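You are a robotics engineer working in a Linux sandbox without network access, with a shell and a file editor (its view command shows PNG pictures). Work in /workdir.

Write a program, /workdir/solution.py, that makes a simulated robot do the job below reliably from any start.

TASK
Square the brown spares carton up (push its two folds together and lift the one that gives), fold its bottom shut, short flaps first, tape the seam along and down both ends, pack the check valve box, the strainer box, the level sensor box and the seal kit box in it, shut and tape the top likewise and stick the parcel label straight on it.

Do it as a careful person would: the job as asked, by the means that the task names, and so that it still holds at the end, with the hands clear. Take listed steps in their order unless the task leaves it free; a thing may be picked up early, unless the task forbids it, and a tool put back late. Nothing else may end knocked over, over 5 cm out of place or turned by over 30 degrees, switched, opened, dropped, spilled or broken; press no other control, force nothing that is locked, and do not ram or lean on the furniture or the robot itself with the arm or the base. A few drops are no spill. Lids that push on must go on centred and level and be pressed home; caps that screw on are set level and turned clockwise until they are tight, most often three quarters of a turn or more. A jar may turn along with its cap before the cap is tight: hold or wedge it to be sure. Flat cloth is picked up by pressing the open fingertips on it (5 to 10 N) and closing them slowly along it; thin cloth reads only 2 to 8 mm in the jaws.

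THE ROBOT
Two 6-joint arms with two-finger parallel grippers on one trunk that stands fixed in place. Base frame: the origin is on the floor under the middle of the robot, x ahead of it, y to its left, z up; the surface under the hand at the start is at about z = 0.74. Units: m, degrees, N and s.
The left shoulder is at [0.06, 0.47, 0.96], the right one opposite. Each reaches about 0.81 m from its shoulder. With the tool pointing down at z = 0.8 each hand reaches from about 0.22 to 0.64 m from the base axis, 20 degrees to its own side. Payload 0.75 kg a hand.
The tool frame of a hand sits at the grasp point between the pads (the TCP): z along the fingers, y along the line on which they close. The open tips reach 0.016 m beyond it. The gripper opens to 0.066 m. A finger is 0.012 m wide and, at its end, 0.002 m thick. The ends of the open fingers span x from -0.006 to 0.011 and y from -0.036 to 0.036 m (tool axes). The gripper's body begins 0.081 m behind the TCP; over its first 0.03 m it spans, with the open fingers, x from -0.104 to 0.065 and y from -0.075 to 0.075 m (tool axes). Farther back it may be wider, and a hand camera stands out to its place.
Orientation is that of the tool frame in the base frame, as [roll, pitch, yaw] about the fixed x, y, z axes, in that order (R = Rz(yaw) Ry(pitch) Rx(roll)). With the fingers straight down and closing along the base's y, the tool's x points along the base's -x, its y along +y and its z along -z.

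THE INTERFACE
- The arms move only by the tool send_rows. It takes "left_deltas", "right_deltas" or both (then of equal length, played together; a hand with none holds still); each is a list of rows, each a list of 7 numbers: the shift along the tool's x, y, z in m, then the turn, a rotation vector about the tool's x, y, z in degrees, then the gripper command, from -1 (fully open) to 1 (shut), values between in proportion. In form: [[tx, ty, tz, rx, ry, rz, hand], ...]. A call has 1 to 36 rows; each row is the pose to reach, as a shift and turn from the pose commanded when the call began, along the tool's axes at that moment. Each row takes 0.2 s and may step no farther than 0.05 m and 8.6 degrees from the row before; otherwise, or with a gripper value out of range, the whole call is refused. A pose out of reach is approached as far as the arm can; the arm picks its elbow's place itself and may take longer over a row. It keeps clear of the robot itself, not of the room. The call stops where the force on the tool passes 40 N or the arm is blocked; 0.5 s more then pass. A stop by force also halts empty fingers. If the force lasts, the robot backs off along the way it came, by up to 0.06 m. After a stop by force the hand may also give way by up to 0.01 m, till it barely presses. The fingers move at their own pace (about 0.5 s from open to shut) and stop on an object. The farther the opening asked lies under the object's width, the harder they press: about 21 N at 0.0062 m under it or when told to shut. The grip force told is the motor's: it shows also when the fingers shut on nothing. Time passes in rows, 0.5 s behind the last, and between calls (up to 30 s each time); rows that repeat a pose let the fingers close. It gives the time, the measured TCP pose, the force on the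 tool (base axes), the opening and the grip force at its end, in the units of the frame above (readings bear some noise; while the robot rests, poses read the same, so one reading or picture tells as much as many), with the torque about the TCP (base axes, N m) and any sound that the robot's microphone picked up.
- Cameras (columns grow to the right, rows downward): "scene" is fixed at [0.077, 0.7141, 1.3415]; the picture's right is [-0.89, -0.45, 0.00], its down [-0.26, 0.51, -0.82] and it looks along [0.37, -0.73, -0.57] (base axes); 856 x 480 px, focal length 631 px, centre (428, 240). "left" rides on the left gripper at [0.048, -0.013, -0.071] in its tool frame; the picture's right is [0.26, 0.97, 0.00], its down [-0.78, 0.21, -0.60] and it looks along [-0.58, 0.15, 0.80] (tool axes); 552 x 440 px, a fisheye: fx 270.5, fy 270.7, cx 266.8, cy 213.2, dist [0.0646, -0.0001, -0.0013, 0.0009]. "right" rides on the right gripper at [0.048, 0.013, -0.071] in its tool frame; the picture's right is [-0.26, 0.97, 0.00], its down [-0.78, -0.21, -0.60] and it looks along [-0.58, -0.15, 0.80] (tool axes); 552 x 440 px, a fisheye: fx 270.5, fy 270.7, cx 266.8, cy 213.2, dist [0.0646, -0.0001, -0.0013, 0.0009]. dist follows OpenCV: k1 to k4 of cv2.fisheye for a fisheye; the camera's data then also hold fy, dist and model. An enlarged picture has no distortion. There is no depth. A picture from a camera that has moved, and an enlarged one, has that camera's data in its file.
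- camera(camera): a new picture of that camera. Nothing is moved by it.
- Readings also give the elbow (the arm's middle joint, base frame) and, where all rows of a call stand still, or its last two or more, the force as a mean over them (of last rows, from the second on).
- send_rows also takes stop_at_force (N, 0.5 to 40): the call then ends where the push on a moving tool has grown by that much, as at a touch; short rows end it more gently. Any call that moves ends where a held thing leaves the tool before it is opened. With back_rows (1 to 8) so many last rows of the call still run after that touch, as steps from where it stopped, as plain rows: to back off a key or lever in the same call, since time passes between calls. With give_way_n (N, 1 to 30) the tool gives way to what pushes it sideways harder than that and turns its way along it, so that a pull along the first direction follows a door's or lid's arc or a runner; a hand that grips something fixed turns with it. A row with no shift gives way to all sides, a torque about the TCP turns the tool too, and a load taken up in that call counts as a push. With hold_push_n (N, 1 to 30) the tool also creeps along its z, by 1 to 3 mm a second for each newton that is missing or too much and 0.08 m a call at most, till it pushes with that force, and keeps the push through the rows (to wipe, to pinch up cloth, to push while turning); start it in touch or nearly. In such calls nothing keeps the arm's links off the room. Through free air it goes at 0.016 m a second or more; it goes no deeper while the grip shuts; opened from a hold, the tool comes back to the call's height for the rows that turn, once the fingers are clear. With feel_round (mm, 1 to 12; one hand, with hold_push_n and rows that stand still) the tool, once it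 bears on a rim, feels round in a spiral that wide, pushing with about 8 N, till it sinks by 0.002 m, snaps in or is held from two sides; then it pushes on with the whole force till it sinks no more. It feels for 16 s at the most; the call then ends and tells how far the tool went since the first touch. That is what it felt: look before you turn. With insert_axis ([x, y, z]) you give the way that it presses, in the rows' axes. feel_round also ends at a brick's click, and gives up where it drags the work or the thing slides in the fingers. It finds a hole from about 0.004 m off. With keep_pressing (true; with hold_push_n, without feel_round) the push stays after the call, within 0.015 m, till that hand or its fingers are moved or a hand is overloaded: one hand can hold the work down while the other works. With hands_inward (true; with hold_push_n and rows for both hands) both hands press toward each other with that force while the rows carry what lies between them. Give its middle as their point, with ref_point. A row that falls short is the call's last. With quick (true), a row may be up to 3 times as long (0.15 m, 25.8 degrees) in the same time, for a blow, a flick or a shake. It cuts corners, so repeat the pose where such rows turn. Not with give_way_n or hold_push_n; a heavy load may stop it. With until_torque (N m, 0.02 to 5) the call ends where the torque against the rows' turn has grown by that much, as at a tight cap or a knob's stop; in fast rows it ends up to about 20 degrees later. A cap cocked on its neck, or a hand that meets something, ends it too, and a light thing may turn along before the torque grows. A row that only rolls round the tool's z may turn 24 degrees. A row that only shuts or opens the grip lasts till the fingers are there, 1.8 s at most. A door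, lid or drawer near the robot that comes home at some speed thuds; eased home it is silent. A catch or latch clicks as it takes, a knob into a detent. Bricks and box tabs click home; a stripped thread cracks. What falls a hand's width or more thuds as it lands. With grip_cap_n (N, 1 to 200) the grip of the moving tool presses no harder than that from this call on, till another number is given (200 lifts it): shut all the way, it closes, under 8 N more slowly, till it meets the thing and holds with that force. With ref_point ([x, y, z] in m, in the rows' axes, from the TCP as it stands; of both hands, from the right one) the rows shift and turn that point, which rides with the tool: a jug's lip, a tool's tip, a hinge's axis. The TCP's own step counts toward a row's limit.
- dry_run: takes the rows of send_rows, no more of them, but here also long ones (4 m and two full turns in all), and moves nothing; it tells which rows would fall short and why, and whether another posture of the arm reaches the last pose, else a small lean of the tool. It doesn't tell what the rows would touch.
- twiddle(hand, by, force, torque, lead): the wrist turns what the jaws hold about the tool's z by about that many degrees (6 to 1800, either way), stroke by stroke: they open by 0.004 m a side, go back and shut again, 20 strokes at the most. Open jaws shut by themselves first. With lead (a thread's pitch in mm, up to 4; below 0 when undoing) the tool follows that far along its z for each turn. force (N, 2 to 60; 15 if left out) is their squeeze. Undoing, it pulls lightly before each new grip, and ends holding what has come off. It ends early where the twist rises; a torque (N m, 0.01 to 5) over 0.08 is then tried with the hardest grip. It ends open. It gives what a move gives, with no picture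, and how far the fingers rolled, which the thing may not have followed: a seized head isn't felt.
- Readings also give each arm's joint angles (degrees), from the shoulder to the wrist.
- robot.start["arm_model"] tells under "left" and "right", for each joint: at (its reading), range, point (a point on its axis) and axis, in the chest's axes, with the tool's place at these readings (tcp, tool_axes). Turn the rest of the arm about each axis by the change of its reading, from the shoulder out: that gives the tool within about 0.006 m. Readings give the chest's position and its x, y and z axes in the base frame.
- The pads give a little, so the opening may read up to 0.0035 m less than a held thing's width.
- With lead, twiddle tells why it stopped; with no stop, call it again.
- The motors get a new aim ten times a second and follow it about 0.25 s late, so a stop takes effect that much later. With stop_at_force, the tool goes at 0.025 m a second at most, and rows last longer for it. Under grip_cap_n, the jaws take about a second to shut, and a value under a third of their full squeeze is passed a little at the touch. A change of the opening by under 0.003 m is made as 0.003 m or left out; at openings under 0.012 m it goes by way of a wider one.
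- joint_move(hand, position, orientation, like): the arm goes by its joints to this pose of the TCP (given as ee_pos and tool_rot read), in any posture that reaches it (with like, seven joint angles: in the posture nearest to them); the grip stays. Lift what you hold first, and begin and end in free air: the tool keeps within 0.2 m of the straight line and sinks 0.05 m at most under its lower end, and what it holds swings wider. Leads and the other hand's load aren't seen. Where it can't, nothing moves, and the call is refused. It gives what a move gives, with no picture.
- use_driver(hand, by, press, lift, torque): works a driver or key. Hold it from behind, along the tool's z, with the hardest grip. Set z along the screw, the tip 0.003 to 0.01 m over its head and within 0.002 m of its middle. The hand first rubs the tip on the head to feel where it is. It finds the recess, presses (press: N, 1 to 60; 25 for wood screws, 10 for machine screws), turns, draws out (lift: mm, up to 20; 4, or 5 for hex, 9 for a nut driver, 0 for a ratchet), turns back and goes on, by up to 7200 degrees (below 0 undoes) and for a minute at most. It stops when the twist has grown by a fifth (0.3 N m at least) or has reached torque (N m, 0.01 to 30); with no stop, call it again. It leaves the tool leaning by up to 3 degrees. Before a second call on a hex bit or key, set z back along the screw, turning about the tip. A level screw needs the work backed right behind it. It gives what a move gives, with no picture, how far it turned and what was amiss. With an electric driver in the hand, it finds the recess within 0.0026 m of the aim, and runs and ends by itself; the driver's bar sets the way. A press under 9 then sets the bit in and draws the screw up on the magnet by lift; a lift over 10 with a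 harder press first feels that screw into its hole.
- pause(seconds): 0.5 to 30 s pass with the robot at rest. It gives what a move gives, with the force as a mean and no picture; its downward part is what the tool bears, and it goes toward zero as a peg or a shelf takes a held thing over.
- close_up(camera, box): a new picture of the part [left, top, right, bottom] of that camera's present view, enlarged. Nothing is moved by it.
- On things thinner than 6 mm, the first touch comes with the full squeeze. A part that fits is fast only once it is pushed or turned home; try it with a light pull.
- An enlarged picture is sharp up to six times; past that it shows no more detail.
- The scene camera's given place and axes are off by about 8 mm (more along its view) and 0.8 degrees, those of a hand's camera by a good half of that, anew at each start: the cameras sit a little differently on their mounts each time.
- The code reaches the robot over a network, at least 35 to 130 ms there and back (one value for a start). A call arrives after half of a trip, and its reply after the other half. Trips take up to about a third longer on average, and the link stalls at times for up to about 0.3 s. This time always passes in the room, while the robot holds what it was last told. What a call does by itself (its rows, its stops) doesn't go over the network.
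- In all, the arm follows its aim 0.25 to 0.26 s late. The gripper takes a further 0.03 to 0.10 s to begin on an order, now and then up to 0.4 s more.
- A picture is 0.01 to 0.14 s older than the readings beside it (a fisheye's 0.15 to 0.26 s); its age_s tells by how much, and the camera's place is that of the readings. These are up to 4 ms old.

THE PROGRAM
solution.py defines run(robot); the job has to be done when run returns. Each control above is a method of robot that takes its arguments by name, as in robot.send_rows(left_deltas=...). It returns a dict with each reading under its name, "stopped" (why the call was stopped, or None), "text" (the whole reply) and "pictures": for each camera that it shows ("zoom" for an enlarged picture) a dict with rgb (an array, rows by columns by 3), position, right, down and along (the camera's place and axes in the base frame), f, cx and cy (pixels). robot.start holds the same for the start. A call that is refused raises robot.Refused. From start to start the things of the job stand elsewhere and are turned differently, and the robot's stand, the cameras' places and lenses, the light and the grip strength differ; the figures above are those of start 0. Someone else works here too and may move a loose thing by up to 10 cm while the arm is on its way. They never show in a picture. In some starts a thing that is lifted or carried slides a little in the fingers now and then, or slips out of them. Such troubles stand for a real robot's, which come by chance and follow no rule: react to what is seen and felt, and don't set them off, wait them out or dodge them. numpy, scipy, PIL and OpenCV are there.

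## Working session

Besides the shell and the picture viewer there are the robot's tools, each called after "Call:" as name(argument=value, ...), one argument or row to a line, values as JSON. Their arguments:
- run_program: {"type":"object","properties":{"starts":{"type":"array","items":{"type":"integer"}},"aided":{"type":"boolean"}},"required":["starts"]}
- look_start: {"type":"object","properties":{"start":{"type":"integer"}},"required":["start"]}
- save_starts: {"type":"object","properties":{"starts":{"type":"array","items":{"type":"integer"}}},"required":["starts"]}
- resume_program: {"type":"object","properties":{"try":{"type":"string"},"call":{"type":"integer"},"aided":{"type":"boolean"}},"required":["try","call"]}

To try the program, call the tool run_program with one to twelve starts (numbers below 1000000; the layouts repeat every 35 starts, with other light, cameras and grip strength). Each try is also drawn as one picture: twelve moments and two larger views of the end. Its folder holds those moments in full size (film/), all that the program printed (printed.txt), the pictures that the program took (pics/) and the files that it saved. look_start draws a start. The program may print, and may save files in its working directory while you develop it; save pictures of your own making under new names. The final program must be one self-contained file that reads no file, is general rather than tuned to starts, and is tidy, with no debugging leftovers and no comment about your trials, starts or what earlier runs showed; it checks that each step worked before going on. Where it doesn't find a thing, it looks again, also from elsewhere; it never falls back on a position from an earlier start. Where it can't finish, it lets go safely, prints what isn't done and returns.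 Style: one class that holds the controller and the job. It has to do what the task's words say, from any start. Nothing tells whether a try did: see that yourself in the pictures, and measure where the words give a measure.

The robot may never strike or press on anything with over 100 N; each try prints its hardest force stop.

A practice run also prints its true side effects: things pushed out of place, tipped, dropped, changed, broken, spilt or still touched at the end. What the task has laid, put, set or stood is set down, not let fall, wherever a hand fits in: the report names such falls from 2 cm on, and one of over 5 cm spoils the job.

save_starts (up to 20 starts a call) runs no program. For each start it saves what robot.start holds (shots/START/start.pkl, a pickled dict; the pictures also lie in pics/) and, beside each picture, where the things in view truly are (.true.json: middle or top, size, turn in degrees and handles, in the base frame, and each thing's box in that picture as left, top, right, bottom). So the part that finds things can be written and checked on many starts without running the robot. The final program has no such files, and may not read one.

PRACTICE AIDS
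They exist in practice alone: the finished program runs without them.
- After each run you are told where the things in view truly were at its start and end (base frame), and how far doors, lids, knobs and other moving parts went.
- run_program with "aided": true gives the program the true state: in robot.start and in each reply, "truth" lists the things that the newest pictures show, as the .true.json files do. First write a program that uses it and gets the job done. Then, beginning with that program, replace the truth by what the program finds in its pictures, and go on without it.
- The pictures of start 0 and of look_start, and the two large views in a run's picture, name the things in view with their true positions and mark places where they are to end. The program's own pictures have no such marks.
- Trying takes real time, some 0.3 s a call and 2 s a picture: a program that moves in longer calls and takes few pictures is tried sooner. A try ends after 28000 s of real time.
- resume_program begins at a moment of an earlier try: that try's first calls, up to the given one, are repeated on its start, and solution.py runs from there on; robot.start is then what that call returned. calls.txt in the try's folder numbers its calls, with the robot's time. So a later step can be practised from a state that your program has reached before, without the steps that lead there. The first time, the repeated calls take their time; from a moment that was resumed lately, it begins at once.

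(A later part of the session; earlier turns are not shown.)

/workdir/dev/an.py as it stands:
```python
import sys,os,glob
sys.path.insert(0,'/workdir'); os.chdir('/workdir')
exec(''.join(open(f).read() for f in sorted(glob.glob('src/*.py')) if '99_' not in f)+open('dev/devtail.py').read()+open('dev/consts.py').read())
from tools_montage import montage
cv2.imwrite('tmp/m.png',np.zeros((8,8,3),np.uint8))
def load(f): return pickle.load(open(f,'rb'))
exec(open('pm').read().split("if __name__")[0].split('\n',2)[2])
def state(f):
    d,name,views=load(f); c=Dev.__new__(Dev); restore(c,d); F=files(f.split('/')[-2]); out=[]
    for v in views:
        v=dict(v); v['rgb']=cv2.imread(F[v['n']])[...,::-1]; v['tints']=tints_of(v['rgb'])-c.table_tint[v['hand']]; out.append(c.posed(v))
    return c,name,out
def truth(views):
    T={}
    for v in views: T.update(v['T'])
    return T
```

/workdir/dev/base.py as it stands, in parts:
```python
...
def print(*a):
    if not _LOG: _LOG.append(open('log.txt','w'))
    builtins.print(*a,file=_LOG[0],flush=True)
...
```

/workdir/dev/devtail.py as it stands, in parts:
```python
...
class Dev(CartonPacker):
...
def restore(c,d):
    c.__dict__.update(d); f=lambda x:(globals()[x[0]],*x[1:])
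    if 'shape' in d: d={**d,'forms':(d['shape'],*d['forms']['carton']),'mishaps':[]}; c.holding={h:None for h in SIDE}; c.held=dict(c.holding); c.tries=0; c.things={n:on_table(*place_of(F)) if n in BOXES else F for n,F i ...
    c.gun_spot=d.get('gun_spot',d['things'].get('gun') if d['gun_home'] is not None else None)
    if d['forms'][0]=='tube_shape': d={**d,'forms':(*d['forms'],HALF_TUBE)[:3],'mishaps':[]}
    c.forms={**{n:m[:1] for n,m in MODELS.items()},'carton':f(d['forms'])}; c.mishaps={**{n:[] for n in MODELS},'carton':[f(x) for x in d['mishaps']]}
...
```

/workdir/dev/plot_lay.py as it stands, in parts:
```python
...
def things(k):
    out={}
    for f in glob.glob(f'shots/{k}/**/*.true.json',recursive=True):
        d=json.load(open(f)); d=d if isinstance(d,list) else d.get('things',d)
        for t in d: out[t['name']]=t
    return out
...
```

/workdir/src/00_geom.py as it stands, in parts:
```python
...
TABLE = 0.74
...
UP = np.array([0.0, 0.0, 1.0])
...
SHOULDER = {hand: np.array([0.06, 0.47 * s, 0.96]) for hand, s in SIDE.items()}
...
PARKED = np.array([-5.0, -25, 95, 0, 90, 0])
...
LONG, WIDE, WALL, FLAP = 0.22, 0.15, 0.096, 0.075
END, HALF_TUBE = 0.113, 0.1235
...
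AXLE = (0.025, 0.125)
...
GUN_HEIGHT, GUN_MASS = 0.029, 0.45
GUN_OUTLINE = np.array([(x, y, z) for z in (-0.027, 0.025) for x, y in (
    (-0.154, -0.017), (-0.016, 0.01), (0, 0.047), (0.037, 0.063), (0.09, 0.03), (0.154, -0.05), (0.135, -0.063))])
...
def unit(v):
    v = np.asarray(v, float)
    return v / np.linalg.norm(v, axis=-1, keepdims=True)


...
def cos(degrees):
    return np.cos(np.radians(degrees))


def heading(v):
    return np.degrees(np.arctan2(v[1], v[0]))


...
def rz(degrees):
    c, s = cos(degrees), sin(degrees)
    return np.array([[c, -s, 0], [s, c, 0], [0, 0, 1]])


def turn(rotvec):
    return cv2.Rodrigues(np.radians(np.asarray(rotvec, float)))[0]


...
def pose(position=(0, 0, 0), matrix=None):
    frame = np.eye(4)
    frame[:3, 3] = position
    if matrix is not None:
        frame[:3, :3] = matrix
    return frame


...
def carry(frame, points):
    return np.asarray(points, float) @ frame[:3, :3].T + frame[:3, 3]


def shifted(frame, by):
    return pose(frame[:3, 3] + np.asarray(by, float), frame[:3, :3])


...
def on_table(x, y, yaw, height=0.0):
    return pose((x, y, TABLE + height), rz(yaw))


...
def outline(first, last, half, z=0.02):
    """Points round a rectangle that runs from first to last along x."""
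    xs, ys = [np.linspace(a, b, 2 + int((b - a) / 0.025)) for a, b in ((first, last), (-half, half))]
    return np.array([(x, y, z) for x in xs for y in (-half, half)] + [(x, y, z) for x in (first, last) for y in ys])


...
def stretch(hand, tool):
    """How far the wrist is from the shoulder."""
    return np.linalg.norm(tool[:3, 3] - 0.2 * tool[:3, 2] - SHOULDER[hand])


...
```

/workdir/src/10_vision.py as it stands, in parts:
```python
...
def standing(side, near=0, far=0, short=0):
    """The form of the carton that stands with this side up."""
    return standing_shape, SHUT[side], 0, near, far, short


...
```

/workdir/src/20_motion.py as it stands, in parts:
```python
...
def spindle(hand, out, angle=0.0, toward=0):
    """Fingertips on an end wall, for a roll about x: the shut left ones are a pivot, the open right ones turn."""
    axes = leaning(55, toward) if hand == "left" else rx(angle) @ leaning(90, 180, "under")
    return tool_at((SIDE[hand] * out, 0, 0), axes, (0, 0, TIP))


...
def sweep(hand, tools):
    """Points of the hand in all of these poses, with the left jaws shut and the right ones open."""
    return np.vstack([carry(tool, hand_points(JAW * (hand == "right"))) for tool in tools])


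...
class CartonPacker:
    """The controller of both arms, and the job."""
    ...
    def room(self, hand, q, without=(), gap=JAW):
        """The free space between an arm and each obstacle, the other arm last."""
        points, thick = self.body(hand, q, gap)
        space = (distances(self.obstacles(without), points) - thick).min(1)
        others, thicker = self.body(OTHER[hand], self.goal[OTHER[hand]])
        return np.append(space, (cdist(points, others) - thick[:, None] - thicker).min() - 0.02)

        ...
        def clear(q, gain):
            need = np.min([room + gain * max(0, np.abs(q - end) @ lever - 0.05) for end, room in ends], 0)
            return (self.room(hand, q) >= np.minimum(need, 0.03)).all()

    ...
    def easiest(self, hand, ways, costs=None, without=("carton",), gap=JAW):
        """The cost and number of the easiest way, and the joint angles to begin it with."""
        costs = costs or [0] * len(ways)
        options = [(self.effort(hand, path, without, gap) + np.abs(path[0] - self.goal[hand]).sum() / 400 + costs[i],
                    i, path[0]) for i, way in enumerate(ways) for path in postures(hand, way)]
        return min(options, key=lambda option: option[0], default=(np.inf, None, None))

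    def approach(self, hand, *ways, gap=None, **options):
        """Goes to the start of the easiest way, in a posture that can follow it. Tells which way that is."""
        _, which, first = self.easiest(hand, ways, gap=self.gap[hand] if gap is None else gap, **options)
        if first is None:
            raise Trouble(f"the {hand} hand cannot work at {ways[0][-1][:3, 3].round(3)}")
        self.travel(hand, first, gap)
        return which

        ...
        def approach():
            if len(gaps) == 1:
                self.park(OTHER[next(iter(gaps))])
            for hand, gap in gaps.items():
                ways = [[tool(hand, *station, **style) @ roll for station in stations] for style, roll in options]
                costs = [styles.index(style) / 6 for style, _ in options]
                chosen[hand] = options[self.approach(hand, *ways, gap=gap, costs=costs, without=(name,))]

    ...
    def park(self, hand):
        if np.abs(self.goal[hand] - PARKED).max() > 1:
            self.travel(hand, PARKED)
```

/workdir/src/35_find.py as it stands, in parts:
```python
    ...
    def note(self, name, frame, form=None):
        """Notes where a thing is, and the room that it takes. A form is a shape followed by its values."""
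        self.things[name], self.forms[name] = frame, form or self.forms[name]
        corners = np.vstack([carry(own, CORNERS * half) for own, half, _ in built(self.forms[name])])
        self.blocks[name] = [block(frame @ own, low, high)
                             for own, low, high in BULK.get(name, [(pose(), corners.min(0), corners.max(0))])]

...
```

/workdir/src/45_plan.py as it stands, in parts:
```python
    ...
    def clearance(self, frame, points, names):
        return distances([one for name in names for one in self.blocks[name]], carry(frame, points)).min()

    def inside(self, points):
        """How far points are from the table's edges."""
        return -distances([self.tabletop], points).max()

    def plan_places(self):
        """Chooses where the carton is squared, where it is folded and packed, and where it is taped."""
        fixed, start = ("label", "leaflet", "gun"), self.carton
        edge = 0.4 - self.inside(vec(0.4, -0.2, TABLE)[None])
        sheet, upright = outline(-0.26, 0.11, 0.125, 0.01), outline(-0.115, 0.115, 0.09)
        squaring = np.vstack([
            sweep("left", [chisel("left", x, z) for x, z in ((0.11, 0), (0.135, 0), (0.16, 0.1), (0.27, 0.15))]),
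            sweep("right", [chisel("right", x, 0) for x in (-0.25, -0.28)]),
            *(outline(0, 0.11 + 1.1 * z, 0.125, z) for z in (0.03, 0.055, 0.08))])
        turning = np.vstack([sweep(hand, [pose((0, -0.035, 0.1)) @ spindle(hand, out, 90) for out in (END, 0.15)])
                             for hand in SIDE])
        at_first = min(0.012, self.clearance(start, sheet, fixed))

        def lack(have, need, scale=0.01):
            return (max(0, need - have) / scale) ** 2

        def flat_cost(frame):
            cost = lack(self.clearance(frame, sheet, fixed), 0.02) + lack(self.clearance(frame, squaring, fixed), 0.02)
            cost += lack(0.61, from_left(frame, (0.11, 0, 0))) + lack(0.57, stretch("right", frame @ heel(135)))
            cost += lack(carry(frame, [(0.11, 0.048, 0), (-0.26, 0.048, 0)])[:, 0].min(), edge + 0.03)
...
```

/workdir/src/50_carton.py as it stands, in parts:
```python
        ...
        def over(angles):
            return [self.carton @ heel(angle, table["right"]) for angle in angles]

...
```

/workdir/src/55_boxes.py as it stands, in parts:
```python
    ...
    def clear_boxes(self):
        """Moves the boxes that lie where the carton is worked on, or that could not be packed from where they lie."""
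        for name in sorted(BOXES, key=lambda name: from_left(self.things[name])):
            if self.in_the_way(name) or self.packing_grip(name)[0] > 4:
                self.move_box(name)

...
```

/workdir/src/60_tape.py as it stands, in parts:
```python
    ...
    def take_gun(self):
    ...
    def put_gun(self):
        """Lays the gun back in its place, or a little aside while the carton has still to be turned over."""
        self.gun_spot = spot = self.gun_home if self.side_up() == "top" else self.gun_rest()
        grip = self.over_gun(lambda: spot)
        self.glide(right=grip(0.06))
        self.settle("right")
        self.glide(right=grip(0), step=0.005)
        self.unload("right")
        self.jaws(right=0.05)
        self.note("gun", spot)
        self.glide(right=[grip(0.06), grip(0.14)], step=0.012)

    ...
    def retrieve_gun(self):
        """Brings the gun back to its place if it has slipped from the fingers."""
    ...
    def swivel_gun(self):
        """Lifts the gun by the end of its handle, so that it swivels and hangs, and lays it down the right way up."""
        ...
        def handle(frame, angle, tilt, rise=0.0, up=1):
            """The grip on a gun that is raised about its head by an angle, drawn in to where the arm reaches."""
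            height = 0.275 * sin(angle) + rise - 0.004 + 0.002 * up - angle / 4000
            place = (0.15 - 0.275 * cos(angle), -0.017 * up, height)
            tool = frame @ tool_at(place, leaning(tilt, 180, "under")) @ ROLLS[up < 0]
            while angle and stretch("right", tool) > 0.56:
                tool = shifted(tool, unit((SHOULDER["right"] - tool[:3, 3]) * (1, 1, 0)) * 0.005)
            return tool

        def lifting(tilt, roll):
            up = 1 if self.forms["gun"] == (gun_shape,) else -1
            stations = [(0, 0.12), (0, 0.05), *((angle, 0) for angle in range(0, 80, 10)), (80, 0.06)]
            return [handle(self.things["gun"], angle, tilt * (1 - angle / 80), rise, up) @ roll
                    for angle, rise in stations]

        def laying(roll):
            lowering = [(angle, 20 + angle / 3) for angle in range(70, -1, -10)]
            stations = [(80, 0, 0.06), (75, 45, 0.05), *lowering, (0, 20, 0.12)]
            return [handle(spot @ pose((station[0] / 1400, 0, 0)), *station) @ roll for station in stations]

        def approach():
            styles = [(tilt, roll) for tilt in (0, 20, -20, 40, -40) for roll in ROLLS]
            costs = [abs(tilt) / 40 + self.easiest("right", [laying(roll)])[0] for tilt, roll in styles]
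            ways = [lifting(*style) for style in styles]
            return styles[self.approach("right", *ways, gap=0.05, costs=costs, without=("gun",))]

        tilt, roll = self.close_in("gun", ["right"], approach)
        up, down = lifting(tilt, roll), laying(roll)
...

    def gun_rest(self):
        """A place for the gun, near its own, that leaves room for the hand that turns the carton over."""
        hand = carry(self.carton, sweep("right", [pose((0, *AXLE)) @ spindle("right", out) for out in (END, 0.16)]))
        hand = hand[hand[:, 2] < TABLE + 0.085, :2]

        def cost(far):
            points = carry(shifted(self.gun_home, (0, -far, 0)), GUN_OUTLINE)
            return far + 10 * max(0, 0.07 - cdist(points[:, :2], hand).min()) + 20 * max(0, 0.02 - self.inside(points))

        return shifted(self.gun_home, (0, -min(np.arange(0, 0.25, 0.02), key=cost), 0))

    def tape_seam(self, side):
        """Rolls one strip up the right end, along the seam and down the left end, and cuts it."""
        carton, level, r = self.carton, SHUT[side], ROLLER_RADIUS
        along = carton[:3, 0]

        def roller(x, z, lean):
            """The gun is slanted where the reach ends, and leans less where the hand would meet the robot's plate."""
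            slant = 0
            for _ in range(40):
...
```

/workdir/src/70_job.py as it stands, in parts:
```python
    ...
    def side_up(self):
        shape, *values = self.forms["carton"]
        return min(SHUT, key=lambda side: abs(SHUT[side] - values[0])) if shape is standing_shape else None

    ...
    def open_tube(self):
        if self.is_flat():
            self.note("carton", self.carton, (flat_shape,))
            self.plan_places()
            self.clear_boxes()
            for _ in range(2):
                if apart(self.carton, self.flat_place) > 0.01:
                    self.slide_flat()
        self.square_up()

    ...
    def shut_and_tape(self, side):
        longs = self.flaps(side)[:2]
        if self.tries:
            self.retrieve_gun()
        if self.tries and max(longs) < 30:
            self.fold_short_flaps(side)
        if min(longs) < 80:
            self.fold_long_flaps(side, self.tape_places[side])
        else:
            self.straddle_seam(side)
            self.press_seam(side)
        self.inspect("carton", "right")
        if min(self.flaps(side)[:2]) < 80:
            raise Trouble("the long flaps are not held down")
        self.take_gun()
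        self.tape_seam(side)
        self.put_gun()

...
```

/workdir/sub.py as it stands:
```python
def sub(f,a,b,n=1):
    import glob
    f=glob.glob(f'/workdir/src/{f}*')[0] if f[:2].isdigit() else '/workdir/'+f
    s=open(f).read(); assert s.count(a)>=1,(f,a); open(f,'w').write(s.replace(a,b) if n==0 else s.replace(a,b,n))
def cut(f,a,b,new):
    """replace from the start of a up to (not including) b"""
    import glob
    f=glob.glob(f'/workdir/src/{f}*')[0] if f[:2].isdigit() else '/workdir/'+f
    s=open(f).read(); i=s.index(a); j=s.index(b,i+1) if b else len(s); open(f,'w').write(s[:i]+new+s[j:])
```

View /workdir/runs/075_start193/film.png

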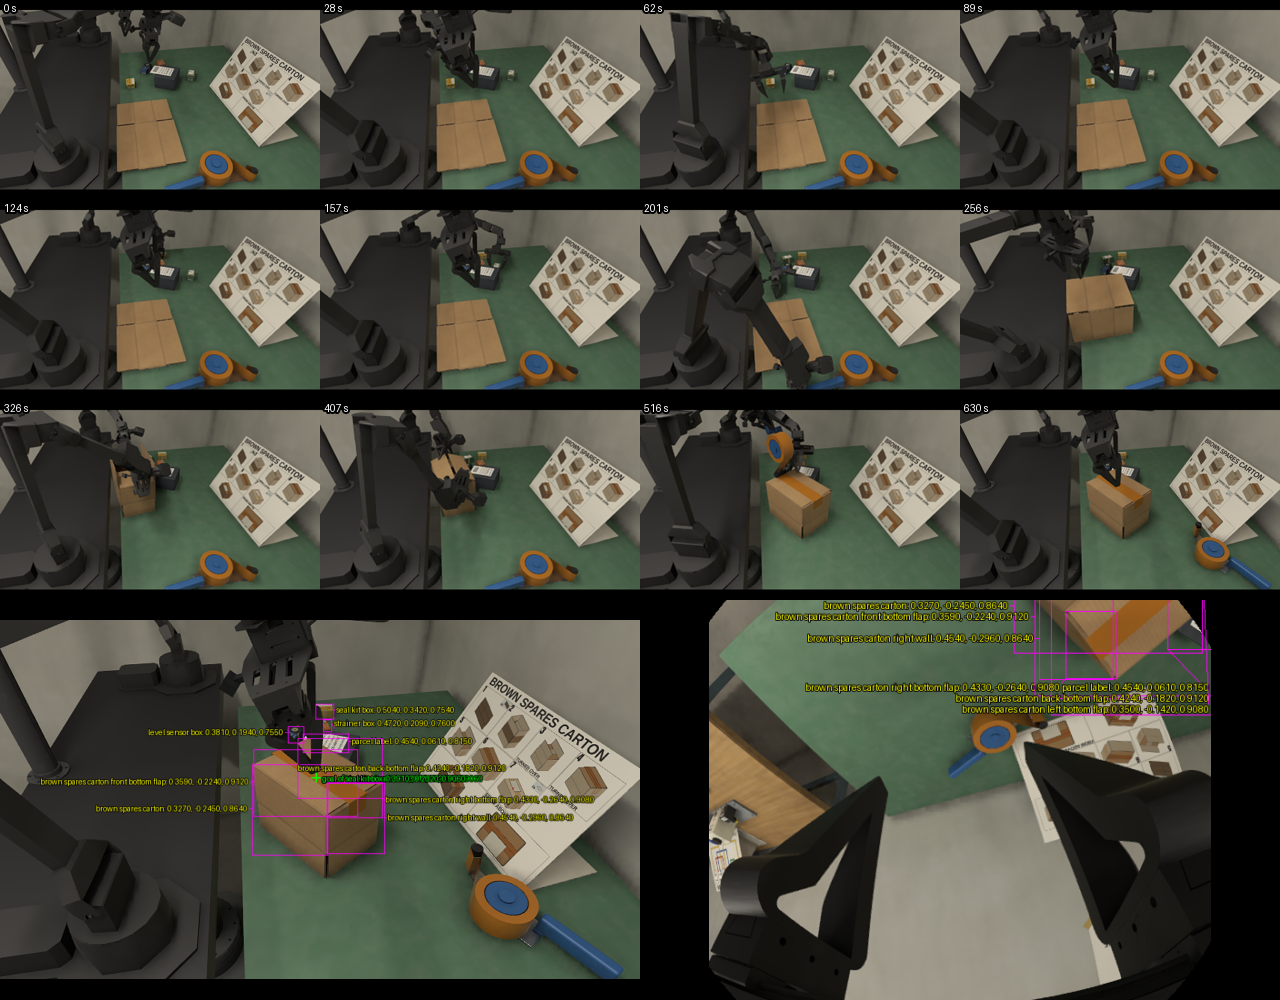

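```bash
cd /workdir; cat dev/mock.py; sed -n 205,287p runs/075_start193/calls.txt | awk '{printf "%s:%s:%s ",$1,$2,substr($4,1,4)}'; cat src/00_geom.py | sed -n 1,260p
```

```text
# offline kinematic stand-in: python3 dev/mock.py START...   (runs solution.py in tmp/mock)
import sys,os,pickle,glob,json,runpy,signal,numpy as np,traceback
os.environ['MOCKRUN']='1'
from scipy.spatial.transform import Rotation
os.chdir('/workdir'); S=runpy.run_path('solution.py'); g=S['run'].__globals__; forward,inverse,pose,turn,inv=[g[k] for k in 'forward inverse pose turn inv'.split()]
class Refused(Exception): pass
class Mock:
    Refused=Refused
    def __init__(s,k):
        st=pickle.load(open(f'/workdir/shots/{k}/start.pkl','rb')); s.pics={c:st[c] for c in('scene','left','right')} if 'scene' in st else st['pictures']
        tr={}
        for f in glob.glob(f'/workdir/shots/{k}/**/*.true.json',recursive=True):
            d=json.load(open(f)); d=d if isinstance(d,list) else d['things']
            for t in d: tr[t['name']]=t
        tr.setdefault('blue tape gun',dict(name='blue tape gun',centre={22:[.611,-.48,.769],14:[.493,-.593,.769]}.get(k,[.52,-.5,.769]),yaw={22:28}.get(k,12),tilt=0))
        G=json.load(open('/workdir/tmp/guns.json')) if os.path.exists('/workdir/tmp/guns.json') else {}
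        for n,t in G.get(str(k),{}).items():
            if n=='edge': s.edge=t
            else: tr[n]=t
        tr.setdefault('carton leaflet',dict(name='carton leaflet',centre=[.8,-.18,.87],yaw=-90)); s.edge=getattr(s,'edge',.22)
        s.truth=list(tr.values()); s.r={k:v for k,v in st.items() if k not in s.pics}; s.t=0; s.rows=0
        s.q={h:np.delete(np.array(st[h+'_joint angles'],float),2) for h in('left','right')}; s.cmd={h:forward(h,s.q[h]) for h in s.q}; s.o={h:.066 for h in s.q}
        if g.get('STATE'):
            import zlib,base64; d=pickle.loads(zlib.decompress(base64.b64decode(g['STATE']))); s.cmd=dict(d['command']); s.truth=d.get('truth') or s.truth
            s.q={h:np.delete(np.array(d['reading'][h+'_joint angles'],float),2) for h in s.q}
        s.start=s.rep(pictures=s.pics,truth=s.truth)
    def rep(s,**kw):
        r=dict(s.r); r.update(stopped=None,time_s=s.t,text='')
        for h,q in s.q.items():
            T=forward(h,q); r[h+'_ee_pos']=T[:3,3].tolist(); r[h+'_tool_rot']=Rotation.from_matrix(T[:3,:3]).as_euler('xyz',degrees=True).tolist(); r[h+'_joint angles']=np.insert(q,2,0).tolist(); r[h+'_opening']=s.o[h]
        r.update(kw); return r
    def send_rows(s,left_deltas=None,right_deltas=None,**kw):
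        for h,rows in(('left',left_deltas),('right',right_deltas)):
            if not rows: continue
            assert 1<=len(rows)<=36; base=prev=s.cmd[h]
            for r in rows:
                T=base@pose(r[:3],turn(r[3:6])); d=inv(prev)@T
                if np.linalg.norm(d[:3,3])>.05 or np.linalg.norm(g['turn_of'](d))>8.6: raise Refused(f'row too long {h}')
                q=inverse(h,T,s.q[h],0)
                if q is None: print('  mock: unreachable',h,T[:3,3].round(3))
                else: s.q[h]=q
                prev=T; s.o[h]=(1-r[6])*.033
                if r[6]>.99: s.o[h]=max(s.o[h],s.want(h))
            s.cmd[h]=prev; n=len(rows)
        s.t+=.2*n+.6; return s.rep(heard='rip') if sys._getframe(6).f_code.co_name=='bite' else s.rep()
    def want(s,h):
        f=sys._getframe(1)
        while f:
            if f.f_code.co_name=='take_box': return g['BOXES'][f.f_locals['name']][1]-.002
            if f.f_code.co_name in('pack','put_box'): return .04
            if f.f_code.co_name=='shut_on_handle': return .017
            f=f.f_back
        return 0
    def joint_move(s,hand,position,orientation,like=None):
        T=pose(position,Rotation.from_euler('xyz',orientation,degrees=True).as_matrix()); s.q[hand]=inverse(hand,T,np.delete(np.array(like),2),0); s.cmd[hand]=T; s.t+=1; return s.rep()
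    def camera(s,camera): return s.rep(pictures={camera:s.pics[camera]},truth=s.truth)
    def close_up(s,camera,box): return s.rep(pictures={'zoom':s.pics[camera]},truth=s.truth)
    def pause(s,seconds): s.t+=seconds; return s.rep()
D='tmp/mock'+os.environ.get('M',''); os.makedirs(D,exist_ok=True); os.chdir(D)
for k in map(int,sys.argv[1:]):
    m=Mock(k); g['log']('START',k)
    try: S['run'](m); print(k,'ok t=%.0f'%m.t,flush=True)
    except Exception: print(k,'FAILED',repr(sys.exc_info()[1]),[f'{f.name}{f.lineno}' for f in traceback.extract_tb(sys.exc_info()[2])][3:],flush=True)
205:481.1:send 206:483.1:send 207:484.6:send 208:487.6:send 209:495.4:send 210:498.2:send 211:499.9:send 212:503.3:send 213:504.9:send 214:507.2:send 215:508.6:send 216:516.4:send 217:518.7:send 218:526.5:send 219:527.8:send 220:530.0:send 221:531.6:send 222:534.0:send 223:535.8:send 224:540.8:send 225:546.1:send 226:547.9:send 227:547.9:came 228:553.0:send 229:554.4:send 230:556.1:send 231:557.7:send 232:559.4:send 233:560.2:join 234:562.4:send 235:562.4:came 236:563.2:join 237:568.0:send 238:568.0:came 239:569.5:send 240:569.5:came 241:573.3:send 242:573.4:came 243:577.2:send 244:577.2:came 245:580.3:send 246:580.4:came 247:582.9:send 248:583.0:came 249:584.9:send 250:585.0:came 251:588.5:send 252:588.6:came 253:590.6:send 254:592.3:send 255:593.5:send 256:593.6:came 257:594.7:send 258:594.7:came 259:596.8:send 260:598.5:send 261:599.7:send 262:599.7:came 263:600.9:send 264:600.9:came 265:603.0:send 266:604.8:send 267:605.9:send 268:606.0:came 269:607.1:send 270:607.1:came 271:609.1:send 272:610.9:send 273:612.1:send 274:612.1:came 275:613.2:send 276:613.3:came 277:615.3:send 278:616.5:send 279:616.5:came 280:617.7:send 281:617.7:came 282:619.8:send 283:621.0:send 284:621.0:came 285:622.9:send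 286:627.5:send 287:630.0:send """Erects, tapes, packs and labels a carton with two soft arms."""
from contextlib import suppress
from functools import lru_cache, partial
from itertools import groupby

import cv2
import numpy as np
from scipy.ndimage import gaussian_filter1d
from scipy.spatial.distance import cdist
from scipy.spatial.transform import Rotation

# The heights of the table and of the plate that the arms stand on.
TABLE = 0.74
PLATE = 0.84

# The arms: joint limits (degrees), the joints' give (degrees per N m), the jaws' width and the fingertips' reach.
UP = np.array([0.0, 0.0, 1.0])
SIDE = {"left": 1, "right": -1}
SHOULDER = {hand: np.array([0.06, 0.47 * s, 0.96]) for hand, s in SIDE.items()}
OWN_END = {"left": 0, "right": 180}
OTHER = {"left": "right", "right": "left"}
LOW = np.array([-125.0, -104, 2, -175, -105, -175])
HIGH = np.array([135.0, 70, 153, 175, 126, 175])
GIVE = np.array([0.6, 0.21, 0.25, 0.6, 0.5, 0.6])
PARKED = np.array([-5.0, -25, 95, 0, 90, 0])
JAW = 0.066
TIP = 0.016

# What calibration finds for an arm, and how far off that may be: joint offsets (degrees), the joints' flex
# under weight (degrees per N m), and the camera's shift (mm) and turn (degrees) on its mount.
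ERRORS = np.array([0, 0, 0, 0, 0, 0, 0, 0.03, 0, 0.1, 0.2, 0, 0, 0, 0, 0, 0, 0])
LEEWAY = np.array([1.2, 0.8, 0.8, 2.5, 2, 2.5, 0.01, 0.08, 0.1, 0.3, 0.4, 0.1, 3, 3, 5, 0.5, 0.5, 0.5])

# The carton. Its frame lies on the table under its middle, x along the seam toward the left hand.
LONG, WIDE, WALL, FLAP = 0.22, 0.15, 0.096, 0.075
END, HALF_TUBE = 0.113, 0.1235
SHUT = {"bottom": 0.174, "top": 0.1}
AXLE = (0.025, 0.125)

# The tape gun as it lies: x along the handle toward the roller, z up.
ROLLER, ROLLER_RADIUS = np.array([0.1415, -0.0505, 0]), 0.012
GUN_HEIGHT, GUN_MASS = 0.029, 0.45
GUN_OUTLINE = np.array([(x, y, z) for z in (-0.027, 0.025) for x, y in (
    (-0.154, -0.017), (-0.016, 0.01), (0, 0.047), (0.037, 0.063), (0.09, 0.03), (0.154, -0.05), (0.135, -0.063))])

# The boxes in packing order, and where each goes in the carton.
BOXES = {"check valve": (0.07, 0.045, 0.035), "strainer": (0.06, 0.04, 0.04),
         "level sensor": (0.08, 0.04, 0.03), "seal kit": (0.055, 0.045, 0.028)}
SLOTS = {"check valve": (0.01, -0.029), "strainer": (0.013, 0.031),
         "level sensor": (-0.07, 0.032), "seal kit": (-0.07, -0.03)}

# The label's size, its height on the feeder, and where it is aimed on the carton (x, y, yaw).
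LABEL, LABEL_HEIGHT, LABEL_SPOT = (0.076, 0.114), 0.075, (0.004, -0.024, 1)

TRIES = 6


class Trouble(Exception):
    """A step could not be done."""


# ---------------------------------------------------------------- geometry

def vec(*values):
    return np.array(values, float)


def unit(v):
    v = np.asarray(v, float)
    return v / np.linalg.norm(v, axis=-1, keepdims=True)


def sin(degrees):
    return np.sin(np.radians(degrees))


def cos(degrees):
    return np.cos(np.radians(degrees))


def heading(v):
    return np.degrees(np.arctan2(v[1], v[0]))


def wrap(degrees, period=360):
    return (degrees + period / 2) % period - period / 2


def rx(degrees):
    c, s = cos(degrees), sin(degrees)
    return np.array([[1, 0, 0], [0, c, -s], [0, s, c]])


def ry(degrees):
    c, s = cos(degrees), sin(degrees)
    return np.array([[c, 0, s], [0, 1, 0], [-s, 0, c]])


def rz(degrees):
    c, s = cos(degrees), sin(degrees)
    return np.array([[c, -s, 0], [s, c, 0], [0, 0, 1]])


def turn(rotvec):
    return cv2.Rodrigues(np.radians(np.asarray(rotvec, float)))[0]


def turn_of(matrix):
    return Rotation.from_matrix(matrix[:3, :3]).as_rotvec(degrees=True)


def pose(position=(0, 0, 0), matrix=None):
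    frame = np.eye(4)
    frame[:3, 3] = position
    if matrix is not None:
        frame[:3, :3] = matrix
    return frame


def inv(frame):
    return pose(-frame[:3, :3].T @ frame[:3, 3], frame[:3, :3].T)


def carry(frame, points):
    return np.asarray(points, float) @ frame[:3, :3].T + frame[:3, 3]


def shifted(frame, by):
    return pose(frame[:3, 3] + np.asarray(by, float), frame[:3, :3])


def blend(a, b, share):
    return pose(a[:3, 3] + (b[:3, 3] - a[:3, 3]) * share,
                a[:3, :3] @ turn(turn_of(inv(a) @ b) * share))


def aim(z, x=None, y=None):
    """Axes with the given z, and with x or y as near to the given one as can be."""
    z = unit(z)
    x = unit(np.cross(y, z)) if x is None else unit(x - z * (np.asarray(x) @ z))
    return np.column_stack([x, np.cross(z, x), z])


def tool_at(place, matrix, point=(0, 0, 0)):
    """The tool pose that brings a point of the tool to a place."""
    return pose(np.asarray(place, float) - matrix @ np.asarray(point, float), matrix)


def on_table(x, y, yaw, height=0.0):
    return pose((x, y, TABLE + height), rz(yaw))


def yaw_of(frame):
    return heading(frame[:3, 0])


def place_of(frame):
    return *frame[:2, 3], yaw_of(frame)


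def apart(a, b):
    """How far a thing's rim has moved between two of its frames."""
    return np.linalg.norm(a[:2, 3] - b[:2, 3]) + abs(wrap(yaw_of(a) - yaw_of(b))) / 1000


def from_left(frame, point=(0, 0, 0)):
    """How far a point of a frame is from the left shoulder, on the level."""
    return np.linalg.norm(carry(frame, point)[:2] - SHOULDER["left"][:2])


def block(frame, low, high):
    """An obstacle that spans from low to high in a frame."""
    low, high = np.asarray(low, float), np.asarray(high, float)
    return inv(frame @ pose((low + high) / 2)), (high - low) / 2


def distances(blocks, points):
    """How far each point lies outside each block (below 0: inside)."""
    frames, halves = np.array([b[0] for b in blocks]), np.array([b[1] for b in blocks])
    out = np.abs(points @ frames[:, :3, :3].transpose(0, 2, 1) + frames[:, None, :3, 3]) - halves[:, None]
    return np.linalg.norm(np.maximum(out, 0), axis=2) + np.minimum(out.max(2), 0)


def outline(first, last, half, z=0.02):
    """Points round a rectangle that runs from first to last along x."""
    xs, ys = [np.linspace(a, b, 2 + int((b - a) / 0.025)) for a, b in ((first, last), (-half, half))]
    return np.array([(x, y, z) for x in xs for y in (-half, half)] + [(x, y, z) for x in (first, last) for y in ys])


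def leaning(tilt, toward, camera="across"):
    """Tool axes that point down and lean back toward a heading, with the hand's camera across, under or over."""
    back = vec(cos(toward), sin(toward), 0)
    front = {"across": np.cross(UP, back), "under": back - UP, "over": UP - back}[camera]
    return aim(-back * sin(tilt) - UP * cos(tilt), front)


def spread(ways, step, twist):
    """Closely spaced poses along ways of equal length, the same number for each."""
    poses = [[] for _ in ways]
    for leg in range(len(ways[0]) - 1):
        moves = [inv(way[leg]) @ way[leg + 1] for way in ways]
        count = max(max(np.linalg.norm(m[:3, 3]) / step, np.linalg.norm(turn_of(m)) / twist) for m in moves)
        count = max(1, int(np.ceil(count - 1e-6)))
        for way, some in zip(ways, poses):
            some += [blend(way[leg], way[leg + 1], (i + 1) / count) for i in range(count)]
    return poses


def nudge(values):
    """A small pose from a shift in mm and a turn in degrees."""
    return pose(np.asarray(values[:3]) / 1000, turn(values[3:6]))


ROLLS = (pose(), pose(matrix=rz(180)))
CORNERS = np.array([(x, y, z) for x in (-1, 1) for y in (-1, 1) for z in (-1, 1)])


# -------------------------------------------------------------- kinematics

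def links(hand, q):
    """Tool pose, joint axes and joint places at the joint angles q."""
    s = SIDE[hand]
    waist = rz(-s * q[0])
    upper = waist @ ry(q[1])
    fore = upper @ ry(q[2])
    rolled = fore @ rz(-s * q[3])
    bent = rolled @ ry(q[4])
    shoulder = SHOULDER[hand]
    elbow = shoulder + upper @ vec(0.06, 0, 0.3)
    wrist = elbow + 0.3 * fore[:, 2]
    tool = pose(wrist + 0.2 * bent[:, 2], bent @ rz(-s * q[5]))
    axes = [-s * UP, waist[:, 1], waist[:, 1], -s * fore[:, 2], rolled[:, 1], -s * bent[:, 2]]
    return tool, np.array(axes), np.array([shoulder, shoulder, elbow, wrist, wrist, wrist])


def forward(hand, q):
    return links(hand, q)[0]


def stretch(hand, tool):
    """How far the wrist is from the shoulder."""
    return np.linalg.norm(tool[:3, 3] - 0.2 * tool[:3, 2] - SHOULDER[hand])


def inverse(hand, tool, near=None, margin=3.0):
    """Joint angles for a tool pose (the wrist posture nearest to near), or None."""
    s = SIDE[hand]
    w = tool[:3, 3] - 0.2 * tool[:3, 2] - SHOULDER[hand]
    out, far, upper = np.hypot(w[0], w[1]), np.linalg.norm(w), np.hypot(0.06, 0.3)
    if not 0.1 < far < 0.602:
        return None
    lean = np.degrees(np.arctan2(out, w[2]) - np.arccos((far ** 2 + upper ** 2 - 0.09) / (2 * far * upper)))
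    q1, q2 = -s * heading(w), lean - heading((0.3, 0.06))
    q3 = heading((w[2] - upper * cos(lean), out - upper * sin(lean))) % 360 - q2
    m = (rz(-s * q1) @ ry(q2 + q3)).T @ tool[:3, :3]
    q4, q6 = -s * heading(m[:2, 2]), -s * heading((-m[2, 0], m[2, 1]))
    q5 = np.degrees(np.arccos(np.clip(m[2, 2], -1, 1)))
    both = [vec(q1, q2, q3, wrap(q4), q5, wrap(q6)), vec(q1, q2, q3, wrap(q4 + 180), -q5, wrap(q6 + 180))]
    if near is None:
        q = min(both, key=lambda q: abs(q[3]))
```

```bash
cd /workdir; export OMP_NUM_THREADS=1; cp -r src old/src_1240; cat > tmp/e38.py <<'E'
from sub import *
sub('00','CORNERS = np.array([(x, y, z) for x in (-1, 1) for y in (-1, 1) for z in (-1, 1)])\n',
 'CORNERS = np.array([(x, y, z) for x in (-1, 1) for y in (-1, 1) for z in (-1, 1)])\nSHEET = outline(-0.26, 0.11, 0.125, 0.025)\n')
sub('45','        sheet, upright = outline(-0.26, 0.11, 0.125, 0.01), outline(-0.115, 0.115, 0.09)\n','        upright = outline(-0.115, 0.115, 0.09)\n')
s=open('src/45_plan.py').read().replace(', sheet, ',', SHEET, '); open('src/45_plan.py','w').write(s)
sub('70','''            self.plan_places()
            self.clear_boxes()
''','''            self.retrieve_gun()
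            self.plan_places()
            if self.clearance(self.flat_place, SHEET, ("gun",)) < (0.03 if self.tries else 0.012):
                self.park("left")
                self.take_gun()
                self.put_gun()
                self.plan_places()
            self.clear_boxes()
''')
sub('60','''        """Lays the gun back in its place, or a little aside while the carton has still to be turned over."""
        self.gun_spot = spot = self.gun_home if self.side_up() == "top" else self.gun_rest()
''','''        self.gun_spot = spot = self.gun_rest()
''')
cut('60','    def gun_rest(self):','    def tape_seam','''    def gun_rest(self):
        """The gun's own place, or one beside it while the carton has still to be turned over and needs the room."""
        if self.side_up() == "top":
            taken, margin, most = carry(self.carton, outline(-END, END, WIDE / 2)), 0.03, 0.025
        else:
            turning = [pose((0, *AXLE)) @ spindle("right", out) for out in (END, 0.16)]
            hand = carry(self.tape_places["bottom"], sweep("right", turning))
            taken, margin, most = hand[hand[:, 2] < TABLE + 0.085], 0.07, 0.24

        def cost(far):
            points = carry(shifted(self.gun_home, (0, -far, 0)), GUN_OUTLINE)
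            crowding = max(0, margin - cdist(points[:, :2], taken[:, :2]).min())
            return far + 10 * crowding + 20 * max(0, 0.02 - self.inside(points))

        return shifted(self.gun_home, (0, -min(np.linspace(0, most, 13), key=cost), 0))

''')
sub('60','''            """The grip on a gun that is raised about its head by an angle, drawn in to where the arm reaches."""
''','''            """The grip on a gun that is raised about its head by an angle, leant or drawn in till the arm reaches."""
''')
sub('60','''            while angle and stretch("right", tool) > 0.56:
                tool = shifted(tool, unit((SHOULDER["right"] - tool[:3, 3]) * (1, 1, 0)) * 0.005)
            return tool
''','''            inward = unit((SHOULDER["right"] - tool[:3, 3]) * (1, 1, 0))
            while angle and stretch("right", tool) > 0.56:
                tool = shifted(tool, inward * 0.005)
            while stretch("right", tool) > 0.575 and tool[2, 2] < -cos(55):
                tool = pose(tool[:3, 3], turn(np.cross(UP, inward)) @ tool[:3, :3])
            return tool
''')
sub('60','''            costs = [abs(tilt) / 40 + self.easiest("right", [laying(roll)])[0] for tilt, roll in styles]
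            ways = [lifting(*style) for style in styles]
''','''            ways = [lifting(*style) for style in styles]
            costs = [abs(tilt) / 40 + 5 * abs(way[2][2, 1]) + self.easiest("right", [laying(roll)])[0]
                     for (tilt, roll), way in zip(styles, ways)]
''')
E
PYTHONPATH=. python3 tmp/e38.py; cat > tmp/p2.py <<'E'
exec(open('/workdir/dev/an.py').read())
import json
p=json.load(open('runs/075_start193/pics/000_scene.json'))
def hit(u,v,z):
    d=np.array(p['right'])*(u-p['cx'])/p['f']+np.array(p['down'])*(v-p['cy'])/p['f']+p['along']; o=np.array(p['position']); return o+d*(z-o[2])/d[2]
hub=hit(505*1.3375,273*1.3375,.794); a=hit(540*1.3375,303*1.3375,.78); e=hit(615*1.3375,350*1.3375,.78); print(hub,a,e,heading(a-e))
c=Dev.__new__(Dev); restore(c,load('runs/071_start158/state_survey.pkl')); CartonPacker.plan_places(c); c.note('carton',c.tape_places['bottom'],standing('bottom',90,90,90)); c.gun_home=c.gun_spot=c.things['gun']; c.goal['left']=PARKED
class Done(Exception): pass
def ci(name,hands,approach): return approach()
c.close_in=ci; c.travel=lambda *a,**k:None
res=[]
def gl(right=None,**k): res.append(right); 
def sh(): raise Done
c.glide=gl; c.settle=lambda *a:None; c.shut_on_handle=sh
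yaw=heading(a-e); G=hub-rz(yaw)@(.037,.0095,0); print('gun',G,yaw,'end from shoulder',np.linalg.norm((e-SHOULDER['right'])[:2]))
def test(x,y,yaw,up=True):
    c.note('gun',on_table(x,y,yaw,GUN_HEIGHT),(gun_shape,) if up else (upturned_gun_shape,)); res.clear()
    try: c.swivel_gun()
    except Done: t=res[-1]; return f"{np.degrees(np.arccos(-t[2,2])):3.0f}/{np.degrees(np.arcsin(abs(t[2,1]))):2.0f}"
    except Trouble: return '  NO  '
print(test(*G[:2],yaw))
for x,y in((.3,-.5),(.4,-.65),(.52,-.5),(.62,-.5),(.68,-.6)):
    print(x,y,' '.join(test(x,y,w) for w in range(0,360,45)),flush=True)
E
timeout 400 python3 tmp/p2.py
```

```text
[ 0.7009 -0.4586  0.794 ] [ 0.738 -0.519  0.78 ] [ 0.8065 -0.6168  0.78  ] 124.97436890021937
gun [ 0.7299 -0.4835  0.794 ] 124.97436890021937 end from shoulder 0.7607457279164955
  NO  
0.3 -0.5  40/ 0  40/ 0   0/ 0   0/ 0   0/ 0  20/ 0   0/ 0  40/ 0
0.4 -0.65   0/ 0   0/ 0   0/ 0   0/ 0   0/ 0   0/ 0   0/ 0   0/ 0
0.52 -0.5   0/ 0   0/ 0   0/ 0  20/ 0  20/ 0   0/ 0   0/ 0   0/ 0
0.62 -0.5   0/ 0   0/ 0  21/ 3  29/16  40/ 0  40/ 0   0/ 0   0/ 0
0.68 -0.6   0/ 0   5/ 5  34/31   NO     NO    38/27   9/ 9   0/ 0
```

```bash
cd /workdir; export OMP_NUM_THREADS=1; cat tmp/guns.json | python3 -c "
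import json,sys
G=json.load(sys.stdin)
for k,v in G.items(): print(k,{n:(t if n=='edge' else (t['centre'][:2],t['yaw'])) for n,t in v.items() if n in('edge','blue tape gun')},end='; ')
"; grep -l "blue tape gun" shots/*/pics/*.true.json | cut -d/ -f2 | sort -un | tr '\n' ' '
```

```text
0 {'blue tape gun': ([0.444, -0.491], 32.0), 'edge': 0.19}; 2 {'blue tape gun': ([0.46, -0.481], 12.0), 'edge': 0.27}; 4 {'blue tape gun': ([0.463, -0.496], 10.0), 'edge': 0.265}; 8 {'blue tape gun': ([0.464, -0.593], 28.0), 'edge': 0.22}; 11 {'blue tape gun': ([0.525, -0.488], 13.0), 'edge': 0.27}; 18 {'blue tape gun': ([0.504, -0.525], 8.0), 'edge': 0.22}; 19 {'blue tape gun': ([0.529, -0.516], 10.0), 'edge': 0.32}; 21 {'blue tape gun': ([0.429, -0.466], 10.0), 'edge': 0.22}; 27 {'blue tape gun': ([0.512, -0.464], 28.0), 'edge': 0.21}; 31 {'blue tape gun': ([0.429, -0.566], 10.0), 'edge': 0.22}; 33 {'blue tape gun': ([0.488, -0.552], -14.0), 'edge': 0.22}; 34 {'blue tape gun': ([0.47, -0.457], -6.0), 'edge': 0.27}; 
```

```bash
cd /workdir; cat src/55_boxes.py
```

```text
    # ---- boxes

    def size(self, name):
        """Length, width and height of a box as it lies."""
        frame, half, _ = built(self.forms[name])[0]
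        return 2 * np.abs(frame[:3, :3] @ half)

    def footprint(self, name):
        length, width, _ = self.size(name)
        return outline(-length / 2, length / 2, width / 2, 0)

    def may_have_toppled(self, name):
        toppled = partial(box_shape, name, True) if name in BOXES else upturned_gun_shape
        self.forms[name] = MODELS[name][:1]
        self.mishaps[name] = [self.forms[name], (toppled,)]

    def choose_grip(self, name, tilts, along=0.0, leans=(0,)):
        """The easiest grip across a box's width, as (cost, tool pose in the box's frame); the first tilt is best."""
        _, width, height = self.size(name)
        choices = [(roll, tilt, lean) for roll in ROLLS for tilt in tilts for lean in leans]
        grips = [roll @ pose((along, 0, height - 0.005), rx(lean) @ leaning(tilt, 0, "under"))
                 for roll, tilt, lean in choices]
        ways = [descent(self.things[name] @ grip) for grip in grips]
        costs = [abs(tilt - tilts[0]) / 15 + abs(lean) / 6 for _, tilt, lean in choices]
        cost, which, _ = self.easiest("left", ways, costs, (name,), width + 0.02)
        return cost, None if which is None else grips[which]

    def take_box(self, name, choose):
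        """Picks a box up with the grip that choose() gives."""

        def approach():
            held = choose()[1]
            if held is None:
                raise Trouble(f"the {name} box is out of reach")
            self.approach("left", descent(self.things[name] @ held), gap=self.size(name)[1] + 0.02, without=(name,))
            return held

        held = self.close_in(name, ["left"], approach)
        grip, width = self.things[name] @ held, self.size(name)[1]
        self.glide(left=[shifted(grip, UP * rise) for rise in (0.06, 0.035)])
        self.settle("left")
        self.confirm(name, "left")
        self.glide(left=grip, step=0.008)
        self.settle("left")
        if self.lag("left") < 0.009:
            self.jaws(left=0)
        if abs(self.opening("left") - width + 0.002) > 0.005:
            self.may_have_toppled(name)
            raise Trouble(f"the fingers missed the {name} box")
        self.hold("left", name, held, self.footprint(name))
        self.back_off("left", UP * 0.06)

    def release_box(self, name, room, within):
        """Opens the jaws a little wider than the box, once it is felt to be still held and near its place."""
        width = self.size(name)[1]
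        if self.opening("left") < width / 2 or self.lag("left") > within:
            raise Trouble(f"the {name} box did not get to its place")
        self.jaws(left=width + room)
        self.unload("left")

    def put_box(self):
        """Puts the held box on a free spot, turned so that it is easy to pack from there."""
        name, held = self.holding["left"], self.held["left"]
        spot = self.free_spot(name)
        spots = [spot @ pose(matrix=rz(angle)) @ roll for angle in (0, 15, -15) for roll in ROLLS]
        ways = [[shifted(spot @ held, UP * 0.07), spot @ held] for spot in spots]
        spot = spots[self.approach("left", *ways, without=())]
        self.glide(left=shifted(spot @ held, UP * 0.025))
        self.settle("left")
        self.glide(left=shifted(spot @ held, UP * 0.001), step=0.005)
        self.release_box(name, 0.018, within=0.04)
        self.note(name, spot)
        self.may_have_toppled(name)
        self.back_off("left", UP * 0.07)

    def drag_box(self, name, choose):
        """Drags a box under a fingertip of either hand, to a place where choose() finds an easier grip."""
        start, height, others = self.things[name], self.size(name)[2], self.obstacles((name, "table"))
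        toward = {hand: heading(SHOULDER[hand] - start[:3, 3]) for hand in SIDE}
        ring = carry(start, self.footprint(name))
        stations = [(0.07, 0.3), (0,), (0, 0.5), (0, 1), (0.06, 1)]
        styles = [{"tilt": tilt, "swing": swing} for swing in (0, -25, 25) for tilt in (35, 53, 59)]

        def finger(pull, hand, rise, share=0.0, tilt=55, swing=0):
            box = self.things[name]
            spot = carry(box, (0.012 * np.sign(box[:3, 0] @ pull), 0, height))
            return tool_at(spot + UP * rise + pull * share, leaning(tilt, toward[hand] + swing), (0, 0, TIP))

        def drawback(pull):
            way = np.vstack([ring + pull * share for share in np.linspace(0.3, 1, 5)])
            blocked = max(0, 0.015 - distances(others, way).min(), 0.02 - self.inside(way)) / 0.002
            if blocked > 6:
                return 100 + blocked
            self.things[name] = shifted(start, pull)
            grip = min(choose()[0], 20 + (from_left(self.things[name]) + 0.04) / 0.03)
            self.things[name] = start
            return blocked + grip + np.linalg.norm(pull) / 0.08

        def effort(pull, hand):
            ways = [[finger(pull, hand, *station, **style) @ roll for station in stations]
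                    for style in styles for roll in ROLLS]
            return 2 * self.easiest(hand, ways, without=(name,), gap=0)[0] - SIDE[hand]

        pulls = [rz(toward["left"] + swing)[:, 0] * far for swing in range(-80, 81, 20) for far in (0.06, 0.11, 0.16)]
        costs = [drawback(pull) for pull in pulls]
        options = [(costs[i] + effort(pulls[i], hand), pulls[i], hand) for i in np.argsort(costs)[:9] for hand in SIDE]
        _, pull, hand = min(options, key=lambda option: option[0])
        drag = self.line_up(name, partial(finger, pull), stations, {hand: 0}, styles)
        self.both(drag, [(0.015,)], [hand])
        self.settle(hand)
        self.both(drag, [(0,)], [hand], step=0.003, pushes=pressing(5))
        self.both(drag, [(0, 1)], [hand], step=0.005)
        self.back_off(hand, UP * 0.06)
        self.note(name, shifted(self.things[name], pull))
        self.park("right")

    def move_box(self, name):
        choose = partial(self.choose_grip, name, (15, 0, 28, 40, 50), leans=(0, 12, -12))
        for _ in range(3):
            if choose()[0] > 9:
                self.drag_box(name, choose)
                self.inspect(name, "left")
        self.take_box(name, choose)
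        self.put_box()

    def in_the_way(self, name):
        return distances(self.work_area(), carry(self.things[name], self.footprint(name))).min() < 0

    def clear_boxes(self):
        """Moves the boxes that lie where the carton is worked on, or that could not be packed from where they lie."""
        for name in sorted(BOXES, key=lambda name: from_left(self.things[name])):
            if self.in_the_way(name) or self.packing_grip(name)[0] > 4:
                self.move_box(name)

    @staticmethod
    def packing_style(name):
        """The hand's tilt and its place along the box, so that it fits between the short flaps."""
        return (31, 0.018) if SLOTS[name][0] < 0 else (15, -0.007)

    def packing_grip(self, name):
        tilt, along = self.packing_style(name)
        return self.choose_grip(name, (tilt, tilt - 9, tilt + 9), along)

    def pack(self, name):
        if self.tries:
            self.inspect(name, "left")
        if self.packing_grip(name)[0] > 6:
            self.move_box(name)
        self.inspect("carton", "left")
        self.take_box(name, partial(self.packing_grip, name))
        (tilt, along), (x, y) = self.packing_style(name), SLOTS[name]
        grip = pose((along, 0, self.size(name)[2] - 0.005), leaning(tilt, 0, "under"))

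        def slot(rise, share=1.0):
            high = max(0, rise - 0.11) / 0.08
            axes = ry(16 * high) @ rx(11 * np.sign(y) * (1 - high))
            place = (x * np.interp(rise, (0.045, 0.06, 0.11, 0.19), (1, 0.86, 0.86, 0.68)), y * share, 0.033 + rise)
            return self.carton @ pose(place, axes) @ pose((0, 0, -0.017)) @ grip

        self.approach("left", [slot(0.19), slot(0.11), slot(0)])
        self.glide(left=slot(0.11))
        self.settle("left")
        self.glide(left=slot(0.06), step=0.01)
        self.settle("left")
        self.glide(left=[slot(0.045), slot(0)], step=0.004)
        self.release_box(name, 0.007, within=0.015)
        del self.things[name]
        self.glide(left=[slot(0.04, 0.85), slot(0.11, 0.7), slot(0.19, 0.6)], step=0.012)

    def in_carton(self, name, views):
        """Whether pictures show a fair patch of a box's colour inside the carton."""
        length, width, height = BOXES[name]
        cells = carry(self.carton, grid((-0.105, -0.07), (0.105, 0.07), 0.004) + UP * (height + 0.005))
        colour = COLOUR[box_shape(name)[0][2]]
        shown = np.any([likeness(tints_at(view, project(view, cells[None]))[0], colour) > 0.7 for view in views], 0)
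        return shown.sum() * 0.004 ** 2 > 0.25 * length * width
```

```bash
cd /workdir; ./pm 075_start193 3 0.8 227 235 238 250 252 256
```

```text
(no output)
```

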